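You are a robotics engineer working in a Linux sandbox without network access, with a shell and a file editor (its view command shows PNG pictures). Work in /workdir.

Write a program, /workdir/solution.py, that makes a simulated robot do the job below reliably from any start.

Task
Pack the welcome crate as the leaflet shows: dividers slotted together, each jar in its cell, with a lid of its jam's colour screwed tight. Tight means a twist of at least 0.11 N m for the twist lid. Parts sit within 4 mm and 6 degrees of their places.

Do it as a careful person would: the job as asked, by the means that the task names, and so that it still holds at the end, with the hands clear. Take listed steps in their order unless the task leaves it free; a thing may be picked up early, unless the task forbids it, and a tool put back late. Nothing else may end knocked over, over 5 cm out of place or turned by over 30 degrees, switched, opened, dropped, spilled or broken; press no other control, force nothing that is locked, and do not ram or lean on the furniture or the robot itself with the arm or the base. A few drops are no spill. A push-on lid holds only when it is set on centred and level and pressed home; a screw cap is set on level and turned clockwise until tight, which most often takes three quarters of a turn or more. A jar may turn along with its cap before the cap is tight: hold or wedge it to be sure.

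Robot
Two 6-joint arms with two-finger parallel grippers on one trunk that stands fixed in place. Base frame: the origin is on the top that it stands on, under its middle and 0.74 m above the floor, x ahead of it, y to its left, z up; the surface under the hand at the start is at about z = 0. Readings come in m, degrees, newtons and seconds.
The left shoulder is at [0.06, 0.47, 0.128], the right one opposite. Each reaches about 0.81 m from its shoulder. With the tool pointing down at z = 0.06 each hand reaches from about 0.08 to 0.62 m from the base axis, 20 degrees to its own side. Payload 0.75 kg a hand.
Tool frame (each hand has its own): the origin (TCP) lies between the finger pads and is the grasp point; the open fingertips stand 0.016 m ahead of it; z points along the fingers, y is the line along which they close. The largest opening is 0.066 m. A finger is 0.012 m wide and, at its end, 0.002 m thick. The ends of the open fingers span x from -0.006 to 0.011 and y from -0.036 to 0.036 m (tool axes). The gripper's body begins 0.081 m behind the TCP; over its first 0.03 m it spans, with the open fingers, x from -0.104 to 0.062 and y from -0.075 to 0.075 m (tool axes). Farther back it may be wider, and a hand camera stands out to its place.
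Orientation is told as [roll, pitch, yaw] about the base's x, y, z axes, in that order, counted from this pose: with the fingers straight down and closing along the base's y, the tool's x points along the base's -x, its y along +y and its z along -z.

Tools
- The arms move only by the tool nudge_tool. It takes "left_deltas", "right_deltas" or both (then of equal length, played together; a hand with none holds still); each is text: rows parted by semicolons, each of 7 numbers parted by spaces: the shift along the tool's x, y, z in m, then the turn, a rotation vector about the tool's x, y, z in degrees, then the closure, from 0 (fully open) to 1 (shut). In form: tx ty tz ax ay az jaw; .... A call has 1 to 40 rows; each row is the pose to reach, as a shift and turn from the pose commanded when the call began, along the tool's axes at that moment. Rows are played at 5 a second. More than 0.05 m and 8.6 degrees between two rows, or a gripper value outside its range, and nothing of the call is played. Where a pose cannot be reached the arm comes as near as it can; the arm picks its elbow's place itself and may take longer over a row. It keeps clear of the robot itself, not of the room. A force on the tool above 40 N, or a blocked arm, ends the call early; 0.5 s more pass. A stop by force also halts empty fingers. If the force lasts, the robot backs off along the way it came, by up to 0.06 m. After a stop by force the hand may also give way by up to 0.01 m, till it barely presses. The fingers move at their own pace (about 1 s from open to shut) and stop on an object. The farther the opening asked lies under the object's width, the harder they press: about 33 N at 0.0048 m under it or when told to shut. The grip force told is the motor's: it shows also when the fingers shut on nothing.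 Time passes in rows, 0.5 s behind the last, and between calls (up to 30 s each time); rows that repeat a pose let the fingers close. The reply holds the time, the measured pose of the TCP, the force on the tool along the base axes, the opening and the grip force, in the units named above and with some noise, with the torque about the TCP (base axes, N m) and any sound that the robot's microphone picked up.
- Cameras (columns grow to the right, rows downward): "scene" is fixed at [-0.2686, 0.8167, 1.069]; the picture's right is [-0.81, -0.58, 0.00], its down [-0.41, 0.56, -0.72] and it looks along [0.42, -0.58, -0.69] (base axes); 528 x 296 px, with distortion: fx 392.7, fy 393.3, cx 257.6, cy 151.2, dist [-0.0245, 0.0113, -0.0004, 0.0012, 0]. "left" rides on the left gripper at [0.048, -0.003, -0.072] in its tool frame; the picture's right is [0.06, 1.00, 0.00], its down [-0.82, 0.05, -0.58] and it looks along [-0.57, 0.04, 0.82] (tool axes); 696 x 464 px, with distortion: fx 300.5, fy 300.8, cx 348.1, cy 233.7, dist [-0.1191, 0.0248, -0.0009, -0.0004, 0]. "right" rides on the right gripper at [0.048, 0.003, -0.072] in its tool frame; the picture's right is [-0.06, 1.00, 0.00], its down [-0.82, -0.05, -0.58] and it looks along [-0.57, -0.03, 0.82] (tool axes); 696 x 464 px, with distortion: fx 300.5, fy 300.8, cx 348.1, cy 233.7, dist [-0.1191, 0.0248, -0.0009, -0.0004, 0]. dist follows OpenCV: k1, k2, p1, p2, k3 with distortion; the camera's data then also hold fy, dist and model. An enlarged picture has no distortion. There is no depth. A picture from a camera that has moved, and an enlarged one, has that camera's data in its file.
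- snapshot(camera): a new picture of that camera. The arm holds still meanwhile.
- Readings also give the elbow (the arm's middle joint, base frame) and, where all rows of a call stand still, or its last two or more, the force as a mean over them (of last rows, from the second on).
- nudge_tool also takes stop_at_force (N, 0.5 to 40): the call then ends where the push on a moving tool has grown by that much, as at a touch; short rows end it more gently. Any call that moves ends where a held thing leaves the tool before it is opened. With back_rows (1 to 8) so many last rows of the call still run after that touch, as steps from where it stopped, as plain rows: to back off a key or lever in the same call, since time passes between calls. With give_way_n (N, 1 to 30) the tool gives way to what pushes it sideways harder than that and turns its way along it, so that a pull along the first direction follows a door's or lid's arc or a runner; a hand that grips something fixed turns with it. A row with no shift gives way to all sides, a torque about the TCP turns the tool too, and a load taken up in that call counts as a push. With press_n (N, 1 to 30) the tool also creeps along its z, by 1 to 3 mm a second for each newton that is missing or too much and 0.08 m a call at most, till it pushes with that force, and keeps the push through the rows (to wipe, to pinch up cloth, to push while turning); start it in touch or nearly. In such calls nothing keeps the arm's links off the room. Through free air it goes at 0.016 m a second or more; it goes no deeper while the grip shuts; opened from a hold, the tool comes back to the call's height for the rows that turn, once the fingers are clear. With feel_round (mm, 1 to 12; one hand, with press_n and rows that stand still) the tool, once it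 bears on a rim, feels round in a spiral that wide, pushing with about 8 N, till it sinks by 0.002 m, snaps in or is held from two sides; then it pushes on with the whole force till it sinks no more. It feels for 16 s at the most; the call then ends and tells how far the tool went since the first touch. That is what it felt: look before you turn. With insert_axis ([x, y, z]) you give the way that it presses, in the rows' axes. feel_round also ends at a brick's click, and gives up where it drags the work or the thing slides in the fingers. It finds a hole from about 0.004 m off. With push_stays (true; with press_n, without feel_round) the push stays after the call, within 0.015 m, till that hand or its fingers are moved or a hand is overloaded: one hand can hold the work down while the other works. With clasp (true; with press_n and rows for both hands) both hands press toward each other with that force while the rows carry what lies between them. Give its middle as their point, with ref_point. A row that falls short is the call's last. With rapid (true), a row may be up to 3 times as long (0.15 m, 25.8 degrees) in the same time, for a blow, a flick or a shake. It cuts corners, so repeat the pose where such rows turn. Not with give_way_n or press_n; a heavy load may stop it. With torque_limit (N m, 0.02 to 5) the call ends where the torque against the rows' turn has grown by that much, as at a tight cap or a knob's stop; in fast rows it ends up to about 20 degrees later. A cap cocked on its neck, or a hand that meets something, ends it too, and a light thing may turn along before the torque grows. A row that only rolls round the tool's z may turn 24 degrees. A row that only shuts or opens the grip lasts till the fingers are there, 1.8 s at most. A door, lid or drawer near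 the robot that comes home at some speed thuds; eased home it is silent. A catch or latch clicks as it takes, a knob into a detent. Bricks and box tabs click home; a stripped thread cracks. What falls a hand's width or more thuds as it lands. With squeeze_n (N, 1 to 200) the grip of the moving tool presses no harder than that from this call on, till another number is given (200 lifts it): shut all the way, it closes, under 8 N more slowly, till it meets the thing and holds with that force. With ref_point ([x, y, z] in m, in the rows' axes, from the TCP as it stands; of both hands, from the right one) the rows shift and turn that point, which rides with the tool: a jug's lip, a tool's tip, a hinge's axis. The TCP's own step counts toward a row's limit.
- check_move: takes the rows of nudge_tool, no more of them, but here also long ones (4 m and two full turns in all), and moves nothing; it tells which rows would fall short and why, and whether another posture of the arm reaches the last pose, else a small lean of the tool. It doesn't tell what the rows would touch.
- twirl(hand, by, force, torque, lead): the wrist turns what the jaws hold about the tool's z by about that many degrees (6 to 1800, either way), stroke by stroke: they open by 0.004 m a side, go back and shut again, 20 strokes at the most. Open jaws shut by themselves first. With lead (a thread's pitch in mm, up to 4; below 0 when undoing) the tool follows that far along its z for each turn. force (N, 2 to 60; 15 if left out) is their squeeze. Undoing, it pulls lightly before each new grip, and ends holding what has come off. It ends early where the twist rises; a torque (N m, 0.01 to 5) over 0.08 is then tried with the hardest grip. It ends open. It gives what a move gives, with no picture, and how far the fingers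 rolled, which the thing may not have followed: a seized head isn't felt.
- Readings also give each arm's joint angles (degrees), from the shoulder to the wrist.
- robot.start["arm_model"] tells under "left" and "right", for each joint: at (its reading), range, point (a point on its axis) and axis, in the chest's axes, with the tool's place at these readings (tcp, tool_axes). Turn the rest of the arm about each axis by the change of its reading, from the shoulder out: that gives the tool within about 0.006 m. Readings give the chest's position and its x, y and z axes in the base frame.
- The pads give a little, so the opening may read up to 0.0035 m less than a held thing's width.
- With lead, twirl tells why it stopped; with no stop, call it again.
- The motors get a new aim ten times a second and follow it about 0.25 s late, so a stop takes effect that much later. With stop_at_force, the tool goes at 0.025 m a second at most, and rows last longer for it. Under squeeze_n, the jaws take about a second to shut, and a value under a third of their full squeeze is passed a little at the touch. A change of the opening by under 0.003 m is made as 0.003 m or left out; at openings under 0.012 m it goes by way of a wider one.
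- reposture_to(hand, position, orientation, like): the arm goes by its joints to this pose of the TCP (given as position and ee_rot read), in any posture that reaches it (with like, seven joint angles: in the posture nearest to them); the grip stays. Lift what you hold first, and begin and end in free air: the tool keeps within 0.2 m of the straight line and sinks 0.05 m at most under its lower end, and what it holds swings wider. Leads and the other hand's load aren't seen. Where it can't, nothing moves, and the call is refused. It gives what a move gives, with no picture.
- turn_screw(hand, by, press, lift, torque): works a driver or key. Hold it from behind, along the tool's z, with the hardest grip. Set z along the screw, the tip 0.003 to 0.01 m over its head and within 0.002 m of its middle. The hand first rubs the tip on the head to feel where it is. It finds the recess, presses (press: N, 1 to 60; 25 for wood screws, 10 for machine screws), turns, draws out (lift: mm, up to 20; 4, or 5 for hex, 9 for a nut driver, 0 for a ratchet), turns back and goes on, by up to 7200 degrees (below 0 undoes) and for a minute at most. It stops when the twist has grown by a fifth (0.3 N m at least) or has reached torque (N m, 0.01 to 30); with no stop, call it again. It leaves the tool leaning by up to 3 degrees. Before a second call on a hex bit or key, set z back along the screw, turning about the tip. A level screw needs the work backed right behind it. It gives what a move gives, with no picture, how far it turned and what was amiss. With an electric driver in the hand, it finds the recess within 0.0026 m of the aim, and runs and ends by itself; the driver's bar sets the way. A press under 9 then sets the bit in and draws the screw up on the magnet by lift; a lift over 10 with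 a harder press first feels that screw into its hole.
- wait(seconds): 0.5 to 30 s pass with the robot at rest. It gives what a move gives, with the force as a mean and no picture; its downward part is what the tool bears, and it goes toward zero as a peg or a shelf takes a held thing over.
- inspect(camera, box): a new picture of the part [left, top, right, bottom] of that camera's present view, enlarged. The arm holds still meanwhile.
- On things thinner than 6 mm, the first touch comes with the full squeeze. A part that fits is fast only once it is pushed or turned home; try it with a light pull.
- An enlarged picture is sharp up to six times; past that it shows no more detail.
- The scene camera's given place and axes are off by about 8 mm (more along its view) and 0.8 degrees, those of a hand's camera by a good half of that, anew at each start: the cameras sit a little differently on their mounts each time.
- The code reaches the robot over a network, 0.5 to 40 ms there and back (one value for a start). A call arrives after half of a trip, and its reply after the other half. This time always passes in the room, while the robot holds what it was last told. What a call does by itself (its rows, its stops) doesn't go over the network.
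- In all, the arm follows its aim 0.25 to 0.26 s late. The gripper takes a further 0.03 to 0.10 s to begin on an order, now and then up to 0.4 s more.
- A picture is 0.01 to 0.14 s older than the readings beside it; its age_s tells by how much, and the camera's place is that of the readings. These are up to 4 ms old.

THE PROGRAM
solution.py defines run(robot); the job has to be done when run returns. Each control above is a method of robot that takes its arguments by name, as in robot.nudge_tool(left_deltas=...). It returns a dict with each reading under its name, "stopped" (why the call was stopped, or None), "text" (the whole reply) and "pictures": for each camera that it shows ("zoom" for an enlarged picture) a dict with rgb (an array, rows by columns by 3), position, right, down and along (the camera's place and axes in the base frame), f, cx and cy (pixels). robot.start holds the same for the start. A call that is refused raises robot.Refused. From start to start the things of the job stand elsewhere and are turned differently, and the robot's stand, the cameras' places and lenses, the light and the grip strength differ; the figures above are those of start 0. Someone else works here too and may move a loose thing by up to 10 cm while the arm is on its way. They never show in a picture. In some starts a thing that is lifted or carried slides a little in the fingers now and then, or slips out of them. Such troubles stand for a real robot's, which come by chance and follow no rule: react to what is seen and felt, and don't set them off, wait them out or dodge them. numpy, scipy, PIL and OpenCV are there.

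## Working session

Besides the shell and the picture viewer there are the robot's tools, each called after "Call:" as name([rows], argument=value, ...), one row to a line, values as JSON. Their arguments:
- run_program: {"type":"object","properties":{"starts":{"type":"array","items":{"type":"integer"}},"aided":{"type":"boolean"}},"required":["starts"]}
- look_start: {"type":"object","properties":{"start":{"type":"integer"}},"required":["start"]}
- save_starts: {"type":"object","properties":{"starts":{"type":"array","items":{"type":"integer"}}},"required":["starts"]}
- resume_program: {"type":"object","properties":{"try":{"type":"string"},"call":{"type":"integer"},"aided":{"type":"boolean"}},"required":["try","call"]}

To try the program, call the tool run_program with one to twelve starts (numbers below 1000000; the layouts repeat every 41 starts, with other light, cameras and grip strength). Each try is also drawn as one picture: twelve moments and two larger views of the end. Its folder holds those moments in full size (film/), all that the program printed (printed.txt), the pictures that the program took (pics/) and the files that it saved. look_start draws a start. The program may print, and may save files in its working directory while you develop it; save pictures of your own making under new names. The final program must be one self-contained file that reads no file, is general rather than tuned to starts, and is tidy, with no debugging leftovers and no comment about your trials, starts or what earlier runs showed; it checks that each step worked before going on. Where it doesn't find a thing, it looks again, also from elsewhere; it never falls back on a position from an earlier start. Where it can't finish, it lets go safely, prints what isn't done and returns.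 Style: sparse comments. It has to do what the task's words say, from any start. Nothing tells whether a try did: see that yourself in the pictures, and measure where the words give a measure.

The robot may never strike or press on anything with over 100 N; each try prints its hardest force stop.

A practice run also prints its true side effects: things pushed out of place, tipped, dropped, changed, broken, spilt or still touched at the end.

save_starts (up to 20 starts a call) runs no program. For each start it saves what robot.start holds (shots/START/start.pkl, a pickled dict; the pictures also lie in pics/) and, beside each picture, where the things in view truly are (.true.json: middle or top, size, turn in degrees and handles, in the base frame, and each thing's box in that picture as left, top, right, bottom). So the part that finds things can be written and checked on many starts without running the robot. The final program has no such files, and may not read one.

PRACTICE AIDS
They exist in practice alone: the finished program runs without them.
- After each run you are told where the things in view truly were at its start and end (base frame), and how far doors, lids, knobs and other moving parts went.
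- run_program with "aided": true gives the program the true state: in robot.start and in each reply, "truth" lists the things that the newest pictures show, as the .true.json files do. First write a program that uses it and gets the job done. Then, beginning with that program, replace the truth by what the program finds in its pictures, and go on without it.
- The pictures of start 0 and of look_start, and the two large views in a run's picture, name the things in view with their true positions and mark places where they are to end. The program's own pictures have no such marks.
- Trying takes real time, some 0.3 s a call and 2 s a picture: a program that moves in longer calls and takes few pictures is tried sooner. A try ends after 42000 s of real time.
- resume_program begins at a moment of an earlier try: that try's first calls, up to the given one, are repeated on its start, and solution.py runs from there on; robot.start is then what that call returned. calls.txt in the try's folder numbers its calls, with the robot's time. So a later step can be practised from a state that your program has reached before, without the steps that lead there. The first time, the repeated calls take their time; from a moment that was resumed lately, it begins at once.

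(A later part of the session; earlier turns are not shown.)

```bash
cd /workdir; cat src/65_plan.py; cat src/40_finding.py
```

```text
# ---------------------------------------------------------------- choosing grasps and places

CELLS = {jam: [(column * PITCH, side * PITCH / 2) for side in (1, -1)] for column, jam in zip((-1, 0, 1), JAMS)}
DIVIDER_PLACES = ((LONG, flat(0, 0, 0, FLOOR)), (SHORT, flat(-PITCH / 2, 0, np.pi / 2, FLOOR)),
                  (SHORT, flat(PITCH / 2, 0, np.pi / 2, FLOOR)))
PINCH = 12 * MM
YAWS = np.arange(0, 360, 15) * DEG
TURNED_OVER = pose(EZ * LID_HEIGHT, rx(np.pi))
PLACING_YAWS = {"divider": (0, np.pi), "tipped jar": YAWS[9:16]}
RELAY_COST, DRAG_COST = 9, 14


class Grasp:
    """A way to take a thing: the arm, and its hand's pose in the thing's frame."""

    def __init__(self, arm, point, yaw, lean, opening, pad=2 * MM, cant=0):
        R = rx(cant * DEG) @ hand_down(yaw, lean * DEG)
        self.arm, self.point, self.lean, self.opening = arm, point, lean, opening
        self.local = self.planned = pose(point - R @ [pad, 0, PINCH], R)
        self.cost, self.shape, self.cell, self.relay, self.knocks = abs(lean) / 5, None, None, False, 0


def in_slot(slot):
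    return flat(0, slot * RACK_PITCH, 0, RACK_FLOOR)


def bulk(shape):
    """Points that cover a thing, in its own frame."""
    if shape.period:
        return np.r_[corners(shape.low, shape.high), box_edges(shape.low, shape.high, 0.012)[0]]
    return np.r_[ring(JAR_RADIUS, 0, 16)[0], ring(JAR_RADIUS, shape.high[2], 16)[0]]


def wrist_over(point, height):
    return np.asarray(point) * [1, 1, 0] + EZ * (height + HAND)


def strain(slack):
    """The cost of working with so little of the arm's reach to spare."""
    return 1000 * (slack < 4 * MM) + 3 * np.clip(1 - slack / 0.04, 0, 1)


def stretch(arm, T):
    """The cost of fine work at T: a nearly straight arm moves in jerks and misreads forces."""
    return 26 * np.clip(1 - arm.slack(backed(T, HAND)[:3, 3]) / 0.03, 0, 1)


class Planner(Worker):
    """Chooses among the ways to take, carry and set down things."""

    def __init__(self, robot):
        super().__init__(robot)
        self.hold, self.tried = None, []

    def rate(self, arm, T, points, ignore, rise):
        """The cost of having the hand at T and rising from there; inf if it cannot."""
        margin = min(arm.margin(T), arm.margin(raised(T, rise)))
        if margin < DEG or apply(T, points)[:, 2].min() < -0.5 * MM:
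            return np.inf
        gap = self.gap([T, raised(T, 0.03), backed(T, 0.04)], points, ignore)
        if gap < 1.5 * MM:
            return np.inf
        repeats = sum(apart(T, P) < 0.02 and norm(difference(T, P)[3:]) < 40 * DEG for P in self.tried)
        return (max(12 - gap / MM, 0) + max(2 - margin / (10 * DEG), 0) + abs(arm.joints_for(T)[5]) / 2
                + 4 * repeats)

    def allowed(self, arm, poses):
        """Near the robot's own body, ask it whether the hand may go through these poses."""
        points = np.concatenate([apply(T, hand_points(OPEN)) for T in poses])
        if self.room.from_robot(points).min() > 0.05:
            return True
        self.make_way_for(arm)
        return arm.may_follow(self.route(arm, poses[0]) + poses)

    def rated(self, grasps, T, thing, rise):
        for grasp in grasps:
            grasp.cost += self.rate(grasp.arm, T @ grasp.local, hand_points(grasp.opening), [thing], rise)
        return sorted((g for g in grasps if np.isfinite(g.cost)), key=lambda g: g.cost)

    def divider_grasps(self, slot):
        """The hand is canted out of the divider's plane only as far as it takes to reach it."""
        rack = self.only("rack")
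        for cants in ((0,), (2.5, -2.5), (5, -5)):
            grasps = []
            for arm, yaw, lean, cant in product(self.free_arms(), (0, np.pi), (0, 10, -10, 20, -20), cants):
                offset = 0.048 if self.stock.holds[slot] == LONG else 0.029 if lean else 0.022
                for along in [offset, -offset] + [0] * (self.stock.holds[slot] == LONG):
                    point = np.array([along, 0, 0.019 + abs(lean) * 0.12 * MM])
                    grasps.append(Grasp(arm, point, yaw, lean, 0.026, cant=cant))
                    grasps[-1].cost += abs(along) * 80
            grasps = self.rated(grasps, rack.pose @ in_slot(slot), rack, 0.045)
            if grasps:
                break
        return grasps

    def round_grasps(self, thing):
        height, pad, leans = (0.0615, 2 * MM, 30) if thing.kind == "jar" else (0.0095, 0.5 * MM, 50)
        grasps = [Grasp(arm, EZ * height, yaw, lean, 0.062, pad)
                  for arm, yaw, lean in product(self.free_arms(), YAWS, range(-leans, leans + 1, 10))]
        return self.rated(grasps, thing.pose, thing, 0.025)

    def tipped_grasp(self, thing):
        """A grasp that leans so far toward a lying jar's mouth that it can be stood up; else a plain one."""
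        grasps = [Grasp(arm, EZ * JAR_RADIUS, yaw, side * lean, OPEN)
                  for arm, (yaw, side), lean in product(self.free_arms(), ((0, -1), (np.pi, 1)), (0, 35, 40, 45, 50))]
        for grasp in grasps:
            grasp.cost += 30 * (not grasp.lean) + 4 * (grasp.lean > 0)
        for grasp in self.rated(grasps, thing.pose, thing, 0.03):
            T, upright = thing.pose @ grasp.local, copy(grasp)
            upright.local = inverse(TippedJar.upright) @ grasp.local
            if ((not grasp.lean or self.spare_place(upright, Jar(thing.colour), self.arms, [thing])[0] is not None)
                    and self.allowed(grasp.arm, [backed(T, 0.06), T])):
                return grasp
        raise Trouble("no hand can get at the tipped jar")

    def packed_grasp(self, seat, way):
        """A grasp of the lid at seat in the crate, closing about along the way that it has to go."""
        grasps = []
        for arm, yaw, lean in product(self.free_arms(), YAWS, (0, 10, -10)):
            grasps.append(Grasp(arm, EZ * 0.0095, yaw, lean, 0.055, 0.5 * MM))
            grasps[-1].cost += 4 * (unit(way) @ rz(yaw)[:2, 0]) ** 2
            grasps[-1].cost += stretch(arm, raised(self.crate.pose @ seat @ grasps[-1].local, 0.025))
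        for grasp in self.rated(grasps, self.crate.pose @ seat, self.crate, 0.025)[:10]:
            T = self.crate.pose @ seat @ grasp.local
            if self.allowed(grasp.arm, [backed(T, 0.035), T]):
                return grasp
        raise Trouble("no hand can get at the jar")

    def plan_handover(self):
        """Where to hold a lid out on edge, and the other hand's grasp of it from the opposite side."""
        giver, arm, options = self.hold, self.free_arms()[0], []
        across = np.pi / 2 - yaw_and_swing(giver.planned[:3, :3])[0]
        takers = [Grasp(arm, EZ * 0.0085, across + yaw, 0, OPEN, 0.5 * MM) for yaw in (0, np.pi)]
        for x, z, slope, roll, taker in product((.25, .32, .39), (.25, .3, .35), (70, 90, 110), YAWS[::2], takers):
            T = pose((x, 0, z), rx(giver.arm.side * slope * DEG) @ rz(roll))
            offer, take = T @ giver.local, T @ TURNED_OVER @ taker.local
            margin = min(giver.arm.margin(offer), giver.arm.margin(backed(offer, 0.04)),
                         arm.margin(take), arm.margin(backed(take, 0.08)))
            if margin > 2 * DEG and self.gap([offer, take], hand_points(OPEN)) > 0.05:
                options.append((min(margin, 20 * DEG) - z, offer, taker))
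        if not options:
            raise Trouble("the hands cannot meet")
        return max(options, key=lambda option: option[0])[1:]

    def placements(self, grasp, shape, T, ignore, rise):
        """The poses for a held thing at T that its symmetry allows, best first."""
        opening = RELEASE["divider" if shape.kind == "divider" else "jar"]
        points = np.r_[hand_points(opening), apply(inverse(grasp.local), bulk(shape))]
        poses = [T @ flat(0, 0, yaw) for yaw in PLACING_YAWS.get(shape.kind, YAWS)]
        costs = [self.rate(grasp.arm, raised(P @ grasp.local, 3 * MM), points, ignore, rise)
                 + stretch(grasp.arm, raised(P @ grasp.local, rise)) for P in poses]
        return [poses[k] for k in np.argsort(costs) if np.isfinite(costs[k])]

    def placement(self, grasp, shape, T, ignore, rise):
        for P in self.placements(grasp, shape, T, ignore, rise)[:6]:
            if self.allowed(grasp.arm, [raised(P @ grasp.local, rise), P @ grasp.local]):
                return P
        raise Trouble(f"the {grasp.arm.name} arm cannot get the {shape.kind} to its place")

    def free_rolls(self, arm, point):
        """The widest range of the wrist's roll that is clear with the hand upright at point."""
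        rolls = np.arange(-156, 157, 12) * DEG
        points = hand_points(0.054)
        free = [np.isfinite(self.rate(arm, T, points, self.world.of("crate"), 0.018))
                and self.room.from_robot(apply(T, points)).min() > 0.012
                for T in (rolled_to(arm, point, roll) for roll in rolls)]
        edges = np.flatnonzero(np.diff(np.r_[0, free, 0])).reshape(-1, 2)
        first, last = max(edges, key=lambda edge: edge[1] - edge[0], default=(0, 1))
        return rolls[first], rolls[last - 1]

    def over_lid(self, cell):
        return pose(apply(self.crate.pose, (*cell, 0.105)), DOWN)

    def delivery_cost(self, grasp, shape, cell):
        """The cost of bringing a jar or lid taken this way to its cell; inf if that needs a new grip."""
        T = self.crate.pose @ flat(*cell, 0, FLOOR)
        if shape.kind == "jar" and abs(grasp.lean) <= 30:
            for P in self.placements(grasp, shape, T, [self.crate], 0.05)[:1]:
                return stretch(grasp.arm, raised(P @ grasp.local, 0.05))
        elif not grasp.lean and np.diff(self.free_rolls(grasp.arm, T[:3, 3] + EZ * 0.083))[0] > 60 * DEG:
            costs = {arm: stretch(arm, self.over_lid(cell)) for arm in self.arms}
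            return costs[grasp.arm] - min(costs.values())
        return np.inf

    def spare_place(self, grasp, shape, takers, ignore=(), crate_way=()):
        """A roomy spot of bare table for a held thing, from which one of the takers can have it."""
        spots = GRID[::2, ::2][cv2.blur(self.room.bare, (15, 15))[::2, ::2] > 0.7]
        spots = spots[spots[:, 0] > 0.08]
        room = np.min([self.room.gaps(spots + EZ * 0.01, ignore)]
                      + [from_block(spots, T, CRATE_HALF + 0.01, 1) for T in crate_way], 0)
        body = np.minimum(self.room.from_robot(spots + EZ * 0.1), self.room.from_leaflet(spots + EZ * 0.1))
        spare = np.max([arm.slack(wrist_over(spots, shape.high[2] + 0.04)) for arm in takers], 0)
        own = grasp.arm.slack(wrist_over(spots, shape.high[2] + 0.04)) + abs(grasp.lean) * 3 * MM
        cost = (strain(spare) + strain(own) + np.maximum(0.075 - room, 0) * 200 + np.maximum(0.12 - body, 0) * 100
                + norm(spots - self.crate.place) * 5 + 1000 * (room < 0.042))
        for k in np.argsort(cost)[:40:4]:
            if cost[k] < 1000 and self.placements(grasp, shape, flat(*spots[k, :2]), ignore, 0.025):
                return flat(*spots[k, :2]), cost[k]
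        return None, np.inf

    def takers(self, cell):
        """The arms that can work in this cell, the one more at ease first."""
        costs = {arm: stretch(arm, self.over_lid(cell)) for arm in self.arms}
        return [arm for arm in sorted(costs, key=costs.get) if costs[arm] < min(costs.values()) + RELAY_COST]

    def plan_round(self, thing, cell=None):
        """The best grasp of a jar or lid, which may have to be handed on over the table."""
        ways, grasps = {}, self.round_grasps(thing)
        for grasp in grasps if cell else ():
            key = grasp.arm, grasp.lean
            if key not in ways:
                direct = self.delivery_cost(grasp, thing.shape, cell)
                ways[key] = direct, np.inf if direct < RELAY_COST else (
                    RELAY_COST + self.spare_place(grasp, thing.shape, self.takers(cell), [thing])[1])
            grasp.cost += min(ways[key])
            grasp.cell, grasp.relay = cell, ways[key][1] < ways[key][0]
        for grasp in sorted(grasps, key=lambda grasp: grasp.cost)[:30]:
            T = thing.pose @ grasp.local
            if np.isfinite(grasp.cost) and self.allowed(grasp.arm, [backed(T, 0.06), T]):
                return grasp
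        raise Trouble(f"no hand can get at the {thing.colour} {thing.kind}")

    def pairing_costs(self, crates, kind, jam):
        """For each way to share out these things to their cells, its cost at each pose of the crate."""
        cells = [cell for cell in CELLS[jam] if cell not in getattr(self.contents, kind + "s")]
        things = (self.world.of(kind, jam) + [None] * 2)[:max(len(cells), len(self.world.of(kind, jam)))]
        lean = 0.05 * (kind == "jar")

        def cost(thing, cell):
            wrists = wrist_over(crates[:, :3] @ (*cell, 0, 1), 0.11 + lean / 2)
            return np.min([strain(arm.slack(wrists) + lean) + RELAY_COST * (
                thing is not None and arm.slack(wrist_over(thing.place, 0.05 + lean)) + lean < 0)
                for arm in self.arms], 0)

        return {pairs: sum((cost(*pair) for pair in pairs), np.zeros(len(crates)))
                for pairs in (tuple(zip(order, cells)) for order in permutations(things))}

    def staging_costs(self, crates):
        """What the rest of the job would cost with the crate at each of these poses."""
        total = 4 * np.clip(np.sin(np.arctan2(crates[:, 1, 0], crates[:, 0, 0])) * 4, 0, 1)
        for kind, jam in product(("jar", "lid"), JAMS):
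            total = total + np.min(list(self.pairing_costs(crates, kind, jam).values()), 0)
        for cell in (cell for cells in CELLS.values() for cell in cells if cell not in self.contents.lids):
            from_pole = norm((crates[:, :2] @ (*cell, 0, 1)))
            total = total + 1000 * (from_pole < 0.14) + np.clip(0.19 - from_pole, 0, 1) * 400
        choices = [[self.hold]] if self.hold and self.hold.shape.kind == "divider" else []
        choices += [self.divider_grasps(slot) for slot in sorted(self.stock.holds, reverse=True)]
        for grasps, (_, place) in zip(choices, DIVIDER_PLACES[len(self.contents.dividers):]):
            wrists = [(g, backed(raised(place @ flat(0, 0, yaw) @ g.local, 0.075), HAND)[:, 3])
                      for g in grasps for yaw in (0, np.pi)]
            if wrists:
                total = total + np.min([g.cost + strain(g.arm.slack(crates[:, :3] @ w)) for g, w in wrists], 0)
        return total

    def wall_grasps(self):
        walls = [((x, np.sign(y) * (CRATE_HALF[1] - WALL / 2)), 0, (x, y)) for x, y in sum(CELLS.values(), [])]
        walls += [((np.sign(x) * (CRATE_HALF[0] - WALL / 2), y), np.pi / 2, (x, y)) for _, _, (x, y) in walls if x]
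        grasps = [Grasp(arm, np.r_[point, 0.028], yaw + flip, lean, 0.03)
                  for arm, (point, yaw, cell), flip, lean in product(self.free_arms(), walls, (0, np.pi), (0, 15, -15))
                  if cell not in self.contents.jars]
        for grasp in grasps:
            grasp.cost += norm(grasp.local[:2, 3]) * 40
        return self.rated(grasps, self.crate.pose, self.crate, 0.03)

    def plan_drag(self):
        """A grasp, a better place to slide the crate to and the things in its way; None to leave it."""
        crate, loose = self.crate, self.world.of("jar") + self.world.of("lid")
        shifts = np.array(list(product(*[np.arange(-0.2, 0.201, 0.01)] * 2, np.arange(-90, 91, 15) * DEG)))
        crates = np.array([flat(*crate.place[:2] + shift[:2], yaw_of(crate.pose) + shift[2]) for shift in shifts])
        blocking = np.zeros((len(loose), len(shifts)), bool)
        for (k, thing), share in product(enumerate(loose), np.linspace(1 / 8, 1, 8)):
            x, y = (thing.place[:2] - crate.place[:2] - share * shifts[:, :2]).T
            yaw = yaw_of(crate.pose) + share * shifts[:, 2]
            local = np.c_[x * np.cos(yaw) + y * np.sin(yaw), y * np.cos(yaw) - x * np.sin(yaw)]
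            blocking[k] |= outside(np.abs(local) - CRATE_HALF) < JAR_RADIUS + 0.006 + 0.012 * share
        costs = self.staging_costs(np.r_[crates, [crate.pose]])
        costs = (costs[:-1] - costs[-1] + DRAG_COST + 40 * norm(shifts[:, :2]) + 3 * np.abs(shifts[:, 2])
                 + DRAG_COST * blocking.sum(0))
        outline = bulk(crate.shape)
        needed = min(0.02, self.gap([crate.pose], outline, [crate] + loose) - 3 * MM)
        grasps = self.wall_grasps()
        for k in np.argsort(costs)[:np.sum(costs < 0)]:
            if self.gap([crates[k]], outline, [crate] + loose) < needed:
                continue
            way = line(crate.pose, crates[k], 0.008)
            if self.gap(way, outline, [crate] + loose) < needed / 2:
                continue
            blockers = [thing for thing, blocks in zip(loose, blocking[:, k]) if blocks]
            for grasp in grasps:
                hands = [T @ grasp.local for T in way]
                if (all(grasp.arm.margin(T) > 2 * DEG for T in [raised(hands[-1], 0.03)] + hands)
                        and self.gap(hands, hand_points(grasp.opening), [crate] + blockers) > 0.01
                        and self.allowed(grasp.arm, [crate.pose @ grasp.local] + hands)):
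                    return grasp, crates[k], blockers
        return None


def rolled_to(arm, point, roll):
    """The upright hand at point, with about this roll of the wrist."""
    return pose(point, hand_down(arm.heading(point) - roll))


# ---------------------------------------------------------------- finding things

STANDING = np.array([10 * MM, 10 * MM, 6 * MM, 2 * DEG, 2 * DEG, 6 * DEG])
NEARBY = np.array([8 * MM, 8 * MM, 1 * MM, 0.2 * DEG, 0.2 * DEG, 4 * DEG])
SIGHTING_FLOOR = np.array([.25 * MM] * 3 + [.12 * DEG] * 3 + [0.4])
PIXEL_NOISE = 0.7


class Sighting:
    """A shape fitted to the edges of one picture, starting from a guess with some spread."""

    def __init__(self, view, shape, guess, spread, reach, start=None, clear=None):
        self.shape, self.arm, self.q = shape, view.arm, view.q
        self.pose = guess if start is None else start
        self.seen, self.agrees, self.doubt = 0.0, 0.0, spread
        scale = view.focal[0] / norm(guess[:3, 3] - view.eye)
        reach = max(reach * scale, 3)
        mask = view.open if clear is None else view.open & clear
        for reach in [*np.geomspace(reach, 2.5, int(np.log2(reach)) + 1), 2.5]:
            if not self.find_edges(view, reach, mask):
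                self.agrees = 0.0
                return
            for _ in range(3):
                J, miss = self.misses(view)
                weight = 1 / (1 + (miss / max(0.6, reach / 4)) ** 2) / PIXEL_NOISE ** 2
                pull = difference(self.pose, guess) / spread ** 2
                normal = J.T @ (J * weight[:, None]) + np.diag(spread ** -2.0)
                self.pose = nudged(self.pose, -np.linalg.solve(normal, J.T @ (weight * miss) + pull))
        J, miss = self.misses(view)
        self.agrees = np.sum(np.abs(miss) < max(1.0, 0.5 * MM * scale)) / self.tried
        self.doubt = np.sqrt(np.diag(np.linalg.inv(normal)))
        self.relative = inverse(view.camera) @ self.pose
        R = np.linalg.qr(np.c_[J, np.ones(len(J)), miss] * np.sqrt(weight)[:, None], "r")[:7]
        noise = np.linalg.cholesky(np.eye(7) + R[:, :7] * SIGHTING_FLOOR ** 2 @ R[:, :7].T)
        R = np.linalg.solve(noise, R)
        self.gain, self.rest = R[:, :6], R[:, 7]

    def find_edges(self, view, reach, mask):
        points, along, out = self.shape.sharp_outline(apply(inverse(self.pose), view.eye))
        if len(points) < 10:
            return False
        at, ahead, outside = (view.pixels(apply(self.pose, points + d * 1e-4)) for d in (0, along, out))
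        tangent = unit(ahead - at)
        normal = tangent[:, ::-1] * [-1, 1]
        normal *= np.sign((normal * (outside - at)).sum(1))[:, None]
        steps = np.arange(-reach - 1, reach + 1.01, 0.5)
        lines = at[:, None] + normal[:, None] * steps[:, None]
        visible = view.at(mask, lines) > 0
        profile = sum(view.contrast(self.shape.edge, lines + tangent[:, None] * d) for d in (-1.2, 0, 1.2)) / 3
        fall = (profile[:, :-4] - profile[:, 4:]) * (visible[:, :-4] & visible[:, 4:])
        steps = steps[2:-2]
        best = np.clip((fall * (1 - 0.4 * (steps / reach) ** 2)).argmax(1), 1, len(steps) - 2)
        rows = np.arange(len(at))
        a, b, c = (fall[rows, best + k] for k in (-1, 0, 1))
        offset = steps[best] + 0.25 * np.clip((c - a) / np.maximum(2 * b - a - c, 1e-6), -2, 2)
        shown = visible[rows, best] & visible[rows, best + 4] & visible[:, len(steps) // 2 + 2]
        self.tried, self.seen = shown.sum(), shown.mean()
        if self.tried < 10:
            return False
        good = shown & (b > max(4, 0.25 * np.median(b[shown])))
        self.points, self.normal = points[good], normal[good]
        self.edges = (at + normal * offset[:, None])[good]
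        return good.sum() >= 10

    def misses(self, view):
        """How far the outline lies outside the edges found, and how that follows the pose."""
        points = apply(self.pose, self.points)
        at = view.pixels(points + np.r_[[np.zeros(3)], np.eye(3) * 1e-5][:, None])
        miss = ((at - self.edges) * self.normal).sum(-1)
        slope = (miss[1:] - miss[0]).T / 1e-5
        return np.c_[slope, np.cross(points - self.pose[:3, 3], slope)], miss[0]

    def covers(self, view, point):
        eye, point = apply(inverse(self.pose), [view.eye, point])
        return np.isfinite(through_box(eye, point, self.shape.low, self.shape.high))


def match(view, shape, centre, radius, yaws):
    """The best place of a standing shape near centre, by the colours on both sides of its outline."""
    inner, outer = int(shape.size / shape.grain), int((shape.size + radius) / shape.grain)
    y, x = np.mgrid[-outer:outer + 1, -outer:outer + 1] * shape.grain
    pixels = view.pixels(np.stack([x + centre[0], y + centre[1], 0 * x + shape.level], -1))
    shown = view.at(view.open, pixels) > 0
    maps = [np.where(shown, view.likeness(name, pixels), 0.3).astype(np.float32)
            for name in (shape.filling or shape.look, shape.ground)]
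    best = 0.0, flat(*centre[:2])
    for yaw in yaws:
        eye = apply(inverse(flat(*centre[:2], yaw)), view.eye)
        points, _, out = shape.outline(eye)
        if len(points) < 10:
            continue
        on, off = (level_with(eye, p, shape.level) @ rz(yaw).T for p in (points, points + out * MM))
        score = 1
        for image, depths in zip(maps, (-np.array(shape.inward), np.array(shape.outward))):
            spots = (on + (off - on) * depths[:, None, None]).reshape(-1, 3) / shape.grain
            spots = np.clip(np.round(spots).astype(int) + inner, 0, 2 * inner)
            kernel = np.zeros((2 * inner + 1,) * 2, np.float32)
            np.add.at(kernel, (spots[:, 1], spots[:, 0]), 1 / len(spots))
            score = score * cv2.matchTemplate(image, kernel, cv2.TM_CCORR)
        _, top, _, spot = cv2.minMaxLoc(score)
        if top > best[0]:
            best = top, flat(*(centre[:2] + (np.array(spot) - outer + inner) * shape.grain), yaw)
    return best


def in_range(view, point, farthest=0.52, steepest=58 * DEG):
    d = view.eye - point
    return (norm(d) < farthest) & (d[..., 2] > norm(d) * np.cos(steepest))


def round_patches(view, shape):
    """The middles of patches that have a round thing's colour and about its size."""
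    depth = cv2.distanceTransform((view.likeness(shape.look) > 0.5) * view.open, cv2.DIST_L2, 5)
    rows, columns = np.nonzero((depth > 4) & (depth >= cv2.dilate(depth, np.ones((15, 15)))))
    found = []
    if len(rows):
        for point, radius in zip(view.on_plane(np.c_[columns, rows], shape.level), depth[rows, columns]):
            radius *= (point - view.eye) @ view.camera[:3, 2] / view.focal[0]
            if 6 * MM < radius < 36 * MM and in_range(view, point) and all(norm(point - p) > 12 * MM for p in found):
                found.append(point)
    return found


def large_patches(view, shape):
    mask = cv2.morphologyEx((view.likeness(shape.look) > 0.5) * view.open, cv2.MORPH_CLOSE, np.ones((21, 21)))
    _, _, stats, middles = cv2.connectedComponentsWithStats(mask)
    found = []
    for area, point in zip(stats[1:, 4], view.on_plane(middles, shape.level)[1:]):
        area = area * ((point - view.eye) @ view.camera[:3, 2] / view.focal[0]) ** 2
        if area > (shape.size / 5) ** 2 and in_range(view, point, 0.58, 62 * DEG):
            found.append(point)
    return found


def on_table(view, T, radius):
    around = apply(flat(*T[:2, 3]), ring(radius, 0)[0])
    shown = view.shows(around)
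    return shown.sum() > 8 and view.likeness("table", view.pixels(around))[shown].mean() > 0.3


def sight(view, shape, known=()):
    """Every thing of this shape that the picture shows on the table, besides the known sightings."""
    found = []
    for point in large_patches(view, shape) if shape.period else round_patches(view, shape):
        if any(s.covers(view, point) for s in known):
            continue
        if shape.period:
            score, T = match(view, shape, point, 0.075, np.arange(0, shape.period, 7.5 * DEG))
            if score > 0.3:
                score, T = match(view, shape, T[:2, 3], 0.02, yaw_of(T) + np.arange(-6, 7, 2) * DEG)
        else:
            score, T = match(view, shape, point, 0.012, [0])
        if score < shape.least or not on_table(view, T, shape.size * 0.9 if shape.period else 0.045):
            continue
        sighting = Sighting(view, shape, T, STANDING, 3 * shape.grain)
        sighting.score = score
        if sighting.agrees > shape.agreement and sighting.seen > 0.5 and shape.confirmed(view, sighting.pose):
            found.append(sighting)
    found.sort(key=lambda s: -s.score * s.agrees)
    return [s for k, s in enumerate(found) if all(apart(s.pose, t.pose) > 0.04 for t in found[:k])]


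def sight_all(view, shapes):
    found = []
    for shape in shapes:
        found += sight(view, shape, found)
    return found
```

```bash
cd /workdir; sed -n 330,564p src/70_handling.py
```

```text
        first, *entry = [at(*step, side) for step in (
            (-4, 56, 56 + dip), (-4, 41, 41 + dip), (2, 41, 41 + dip), (2, 41, 41 + dip / 2), (2, 40, 40))]
        descent = [at(2, height, height, side) for height in (32, 24, 16, 8)]
        arm.follow(line(arm.hand, first))
        arm.settle(first)
        try:
            if self.lower(arm, entry) and not self.lower(arm, descent) and not self.guided():
                self.rub_in(arm, descent[-1])
            self.confirm_seat(place)
        except Slipped:
            self.let_go(0.05)
        return place @ flat(0, 0, np.pi * (seat[:3, 0] @ (self.crate.pose @ place)[:3, 0] < 0))

    def press_home(self, grasp, seat):
        """Press on the middle of a divider with the shut fingers; its pose in the crate after that."""
        arm, R = grasp.arm, grasp.planned[:3, :3]
        tips = finger_sections(0)[:, 0].reshape(-1, 3) @ R.T
        for share in (0, 1 / 3, 1):
            spot = np.r_[grasp.point[:2] * share - tips[:, :2].mean(0), DIVIDER_HEIGHT - tips[:, 2].min()]
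            local = seat @ pose(spot, R)
            if np.isfinite(self.rate(arm, self.crate.pose @ local, hand_points(0), [self.crate], 0.045)):
                break
        arm.jaw = 0.0
        T = self.overview(arm, self.crate)[1] @ local
        arm.jaw = 1.0
        self.travel(arm, raised(T, 0.045))
        arm.settle(raised(T, 0.042), upright=2 * MM)
        if not self.lower(arm, line(raised(T, 0.042), T, 0.007)):
            self.rub_in(arm, T)
        self.touch_down(arm)
        height = arm.hand[2, 3] - T[2, 3]
        note("pressed", difference(arm.hand, T)[:3] * 1e3, "F", arm.value("force"), true_crate())  #D
        self.withdraw(arm, 0.025)
        return raised(seat, height * (height > LAG))

    def insert_jar(self, cell):
        hold, arm = self.hold, self.hold.arm
        place = flat(*cell, 0, FLOOR)
        seat = self.hover(place, 0.05, 0.075) @ hold.local
        for offset in SEEKING * (2 + hold.knocks % 2 * 2):
            T = shifted(seat, self.crate.pose[:3, :3] @ offset)
            arm.follow(line(arm.hand, raised(T, 0.048)))
            arm.settle(raised(T, 0.048), upright=2 * MM)
            self.lower(arm, [raised(T, height * MM) for height in (40, 32, 22, 11, 2)])
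            if self.guided():
                break
            self.withdraw(arm, FLOOR + 0.048 - self.held_pose()[2, 3])
        self.confirm_seat(place)
        return place

    def aim_lid(self, cell, roll):
        """Look past the held lid at its jar; the pose in which the lid rests on the neck."""
        hold, arm = self.hold, self.hold.arm
        jar = self.crate.pose @ flat(*cell, 0, FLOOR)
        yaw = arm.heading(jar[:3, 3]) - roll - yaw_and_swing(hold.local[:3, :3])[0]
        points = np.r_[hand_points(arm.width), arm.carried]
        for extra in np.array([0, 70, 140]) * DEG:
            above = flat(*jar[:2, 3], yaw - extra, SEATED_LID + 0.05) @ hold.local
            looks = [arm.within_reach(above @ pose((-0.018, side * 0.058, 0))) for side in (1, -1)]
            looks = [(min(arm.margin(T), self.gap([T], points) * 5), T) for T in looks]
            for _, T in sorted((look for look in looks if look[0] > DEG), key=lambda look: -look[0]):
                self.travel(arm, T)
                view = self.picture(arm)
                self.follow_lid(view)
                sighting = in_cell(view, Jar(jam_of(cell)), jar)
                if sighting.agrees > 0.7 and sighting.doubt[:2].max() < 1.2 * MM:
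                    seat = flat(*apply(sighting.pose, EZ * JAR_HEIGHT)[:2], yaw, SEATED_LID)
                    return shifted(seat, SEEKING[hold.knocks % len(SEEKING)] * 1.5)
            self.overview(arm, self.crate)
            if apart(jar, self.crate.pose @ flat(*cell)) > 4 * MM:
                break
        raise Trouble("the jar does not show where it was")

    def set_on_neck(self, seat):
        hold, arm = self.hold, self.hold.arm
        arm.settle(raised(seat @ hold.local, 0.013), upright=2 * MM)
        self.lower(arm, [raised(seat @ hold.local, height * MM) for height in (8, 4, 0)])
        arm.press([seat @ hold.local] * 2, 4)
        if self.held_pose()[2, 3] > SEATED_LID + LAG:
            allowance = 4.5 * MM if self.follow_lid(self.picture(arm)) else 9 * MM
            if self.held_pose()[2, 3] > SEATED_LID + allowance:
                hold.knocks += 1
                self.withdraw(arm, 0.03)
                raise Trouble("the lid did not go onto the neck")
        note("lid on", difference(self.held_pose(), seat)[:3] * 1e3, true_cell(self, apply(inverse(self.crate.pose), seat[:3, 3])[:2]))  #D
        if self.held_pose()[2, 3] > SEATED_LID + 2 * MM:
            self.rests_at(SEATED_LID)

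    def screw_on(self, cell):
        """Set the lid on its jar and run it down, short of tight; its place in the crate and the angle."""
        hold, arm = self.hold, self.hold.arm
        first, last = self.free_rolls(arm, apply(self.crate.pose, (*cell, 0.083)))
        first = max(first, min(-132 * DEG, last - 255 * DEG))
        seat = self.aim_lid(cell, first)
        arm.follow(line(arm.hand, raised(seat @ hold.local, 0.013)))
        turns, twists = np.arange(6 * DEG, min(last - first, 255 * DEG), 6 * DEG), []
        with suppress(Slipped):
            self.set_on_neck(seat)
            for angles in np.array_split(turns, 6):
                moved = arm.press([seat @ flat(0, 0, -a, -a * THREAD) @ hold.local for a in angles], 5)
                twists.append(arm.twist())
                note("  run %.0f twist %.3f" % (angles[-1] / DEG, twists[-1]), arm.value("ft_torque")[2], difference(self.held_pose(), seat)[:3] * 1e3, "Fz", arm.value("force")[2], true_cell(self, cell))  #D
                if not moved or twists[-1] > twists[0] + 0.07:
                    break
        self.free_twist[arm] = min(np.median(twists or 0.08), 0.08)
        self.let_go(SEATED_LID + 0.02 - self.held_pose()[2, 3])
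        return apply(inverse(self.crate.pose), seat[:3, 3]), turns[-1] * len(twists) / 6

    def tighten(self, arm, centre, done):
        """Bear on the lid with the fingertips, so that the jar stays put, and twist it tight."""
        point = apply(self.crate.pose, centre) * [1, 1, 0] + EZ * (TIGHT_TOP + TIP)
        first, last = self.free_rolls(arm, point)
        first, force, twists = max(first, last - 200 * DEG), 12, []
        start = rolled_to(arm, point, first)
        for _ in range(6):
            arm.jaw = 1 - 0.037 / OPEN
            if apart(arm.hand, start) > 0.02 or arm.adrift:
                self.travel(arm, raised(start, 0.016))
            arm.follow(arm.arc(arm.hand, raised(start, 0.016)))
            arm.settle(raised(start, 0.009), upright=2 * MM)
            arm.follow([raised(start, 3 * MM), start])
            moved, roll = arm.press([start] * 2, force), first
            note("top", difference(arm.hand, start)[:3] * 1e3, "Fz", arm.value("force")[2], "w %.1f" % (arm.width * 1e3))  #D
            on_top = abs(arm.hand[2, 3] - point[2]) < 4.5 * MM
            while moved and on_top and roll < last - 7 * DEG and not is_tight(twists):
                step = min((24 if done < 230 * DEG and not twists else 8) * DEG, last - roll)
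                moved = arm.press([rolled_to(arm, point, roll + step * k / 2) for k in (1, 2, 2)], force)
                if moved:
                    roll, done = roll + step, done + step
                    twists.append(arm.twist() - self.free_twist[arm])
                    note("  tighten %.0f twist %.3f" % (done / DEG, twists[-1]), arm.value("ft_torque")[2], difference(arm.hand, start)[:3] * 1e3, "Fz", arm.value("force")[2], force, true_cell(self, apply(inverse(self.crate.pose), point)[:2]))  #D
                    if np.mean(twists[-2:]) < SNUG:
                        twists = []
                    if len(twists) > 2 and abs(arm.value("force")[2]) < 25:
                        force += 2 * (force < 15)
            self.withdraw(arm, 0.02)
            if is_tight(twists):
                return
            force = np.clip(force + (2 if moved else -3), 9, 18)
        raise Trouble("the lid would not go tight")

    def find_lid(self, arm, cell):
        """Where in the crate the lid on this cell's jar lies; None if it is not there."""
        arm.jaw, centre = 0.0, None
        for choice in range(4):
            view, crate = self.overview(arm, self.crate, choice)
            offset = lid_offset(view, crate, cell, 0.5)
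            if offset is not None:
                return np.r_[cell + offset, 0]
            if sits_at(view, Lid(jam_of(cell)), crate @ flat(*cell)):
                centre = np.r_[cell, 0]
        return centre

    def measure_packing(self):
        """How far each closed jar is from the middle of its cell, and how far each short divider is turned."""
        arm = min(self.arms, key=lambda arm: (arm in self.parked, norm(arm.shoulder - self.crate.place)))
        arm.jaw, offsets, skews = 0.0, {}, {}
        for choice in range(4):
            view, crate = self.overview(arm, self.crate, choice)
            clear = view.clear.copy()
            for cell in self.contents.lids:
                offset = lid_offset(view, crate, cell, 0.6 - 0.05 * choice)
                if offset is not None:
                    offsets.setdefault(cell, offset)
                view.fill(clear, apply(crate @ flat(*cell + offsets.get(cell, np.zeros(2))), JAR_TOP), 0)
            for _, place in DIVIDER_PLACES[1:]:
                skew = divider_skew(view, crate @ place, clear)
                if skew is not None:
                    skews.setdefault(np.sign(place[0, 3]), skew)
            note("offsets", *[offsets[cell] * 1e3 if cell in offsets else None for cell in sorted(self.contents.lids)], [round(float(v) * 57.3, 1) for v in skews.values()], true_crate())  #D
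            if len(offsets) == len(self.contents.lids) and (len(skews) == 2 or choice == 3):
                return offsets, skews
        raise Trouble("not every lid shows in its place")

    def slide_jar(self, cell, offset, goal):
        """Move a closed jar by its lid, from one offset in its cell to another."""
        seat = flat(*cell + offset, 0, TIGHT_TOP - LID_HEIGHT)
        grasp = self.packed_grasp(seat, goal - offset)
        T = self.grab(self.crate, grasp, "lid", seat) @ flat(*goal - offset) @ grasp.local
        grasp.arm.settle(raised(T, grasp.arm.hand[2, 3] - T[2, 3]), upright=2 * MM)
        note("centred", grasp.arm.name, grasp.lean, difference(grasp.arm.hand, T)[:3] * 1e3, "F", grasp.arm.value("force"))  #D
        grasp.arm.grip(grasp.opening)
        self.withdraw(grasp.arm, 0.025)


def is_tight(twists):
    """Whether a turn has met a high twist; the more steps in a row met some, the less will do."""
    return any(len(twists) >= steps and np.mean(twists[-steps // 3 - 2:]) > twist for steps, twist in TIGHT)


def jam_of(cell):
    return next(jam for jam in JAMS if cell in CELLS[jam])


def shows_hollow(view, T):
    """Whether the lid at T lies open side up: it then has a light rim round a shaded ring."""
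    rim, inside = (view.at(view.smooth, view.pixels(apply(T, ring(radius, LID_HEIGHT)[0]))).sum(-1)
                   for radius in (23 * MM, 19.5 * MM))
    note("hollow", np.percentile(rim / (inside + 1), [25, 50]))  #D
    return np.mean(rim > 1.12 * inside) > 0.7


def in_cell(view, jar, guess):
    return Sighting(view, jar, guess, IN_CELL, 4 * MM, clear=view.clear)


def lid_offset(view, crate, cell, agreement):
    seat = crate @ flat(*cell, 0, TIGHT_TOP - LID_HEIGHT)
    sighting = Sighting(view, PackedLid(jam_of(cell)), seat, IN_CELL * [1, 1, 0.3, 1, 1, 1], 5 * MM)
    if sighting.agrees > agreement and sighting.seen > 0.5:
        return apply(inverse(seat), sighting.pose[:3, 3])[:2]
    return None


def divider_skew(view, T, clear):
    sightings = [Sighting(view, DividerTop(SHORT), T, IN_GUIDES, 2 * MM, T @ flat(0, 0, yaw * DEG), clear)
                 for yaw in (0, -4, 4, -7, 7)]
    best = max(sightings, key=lambda sighting: sighting.agrees * sighting.seen)
    return difference(best.pose, T)[5] if best.agrees > 0.5 and best.doubt[5] < 0.6 * DEG else None


def sits_at(view, shape, T):
    """Whether the picture shows this part packed, at T."""
    if shape.kind == "lid":
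        rim = apply(T, ring(0.02, FLOOR + JAR_HEIGHT - T[2, 3])[0])
        shown = view.shows(rim)
        note("lid covers", view.likeness(shape.look, view.pixels(rim))[shown].mean())  #D
        return shown.sum() > 16 and view.likeness(shape.look, view.pixels(rim))[shown].mean() > 0.5
    if shape.kind == "jar":
        sighting = in_cell(view, shape, T)
        return (sighting.agrees > 0.6 or shape.confirmed(view, sighting.pose)) and apart(sighting.pose, T) < 8 * MM
    sighting = Sighting(view, DividerTop(shape.length), T, IN_GUIDES, 3 * MM)
    note("divider top", sighting.agrees, difference(sighting.pose, T)[[0, 1, 5]] * [1e3, 1e3, 57])  #D
    shown = sighting.agrees > 0.45 and abs(difference(sighting.pose, T)[5]) < 6 * DEG
    return shown and apart(sighting.pose, T) < 4.5 * MM
```

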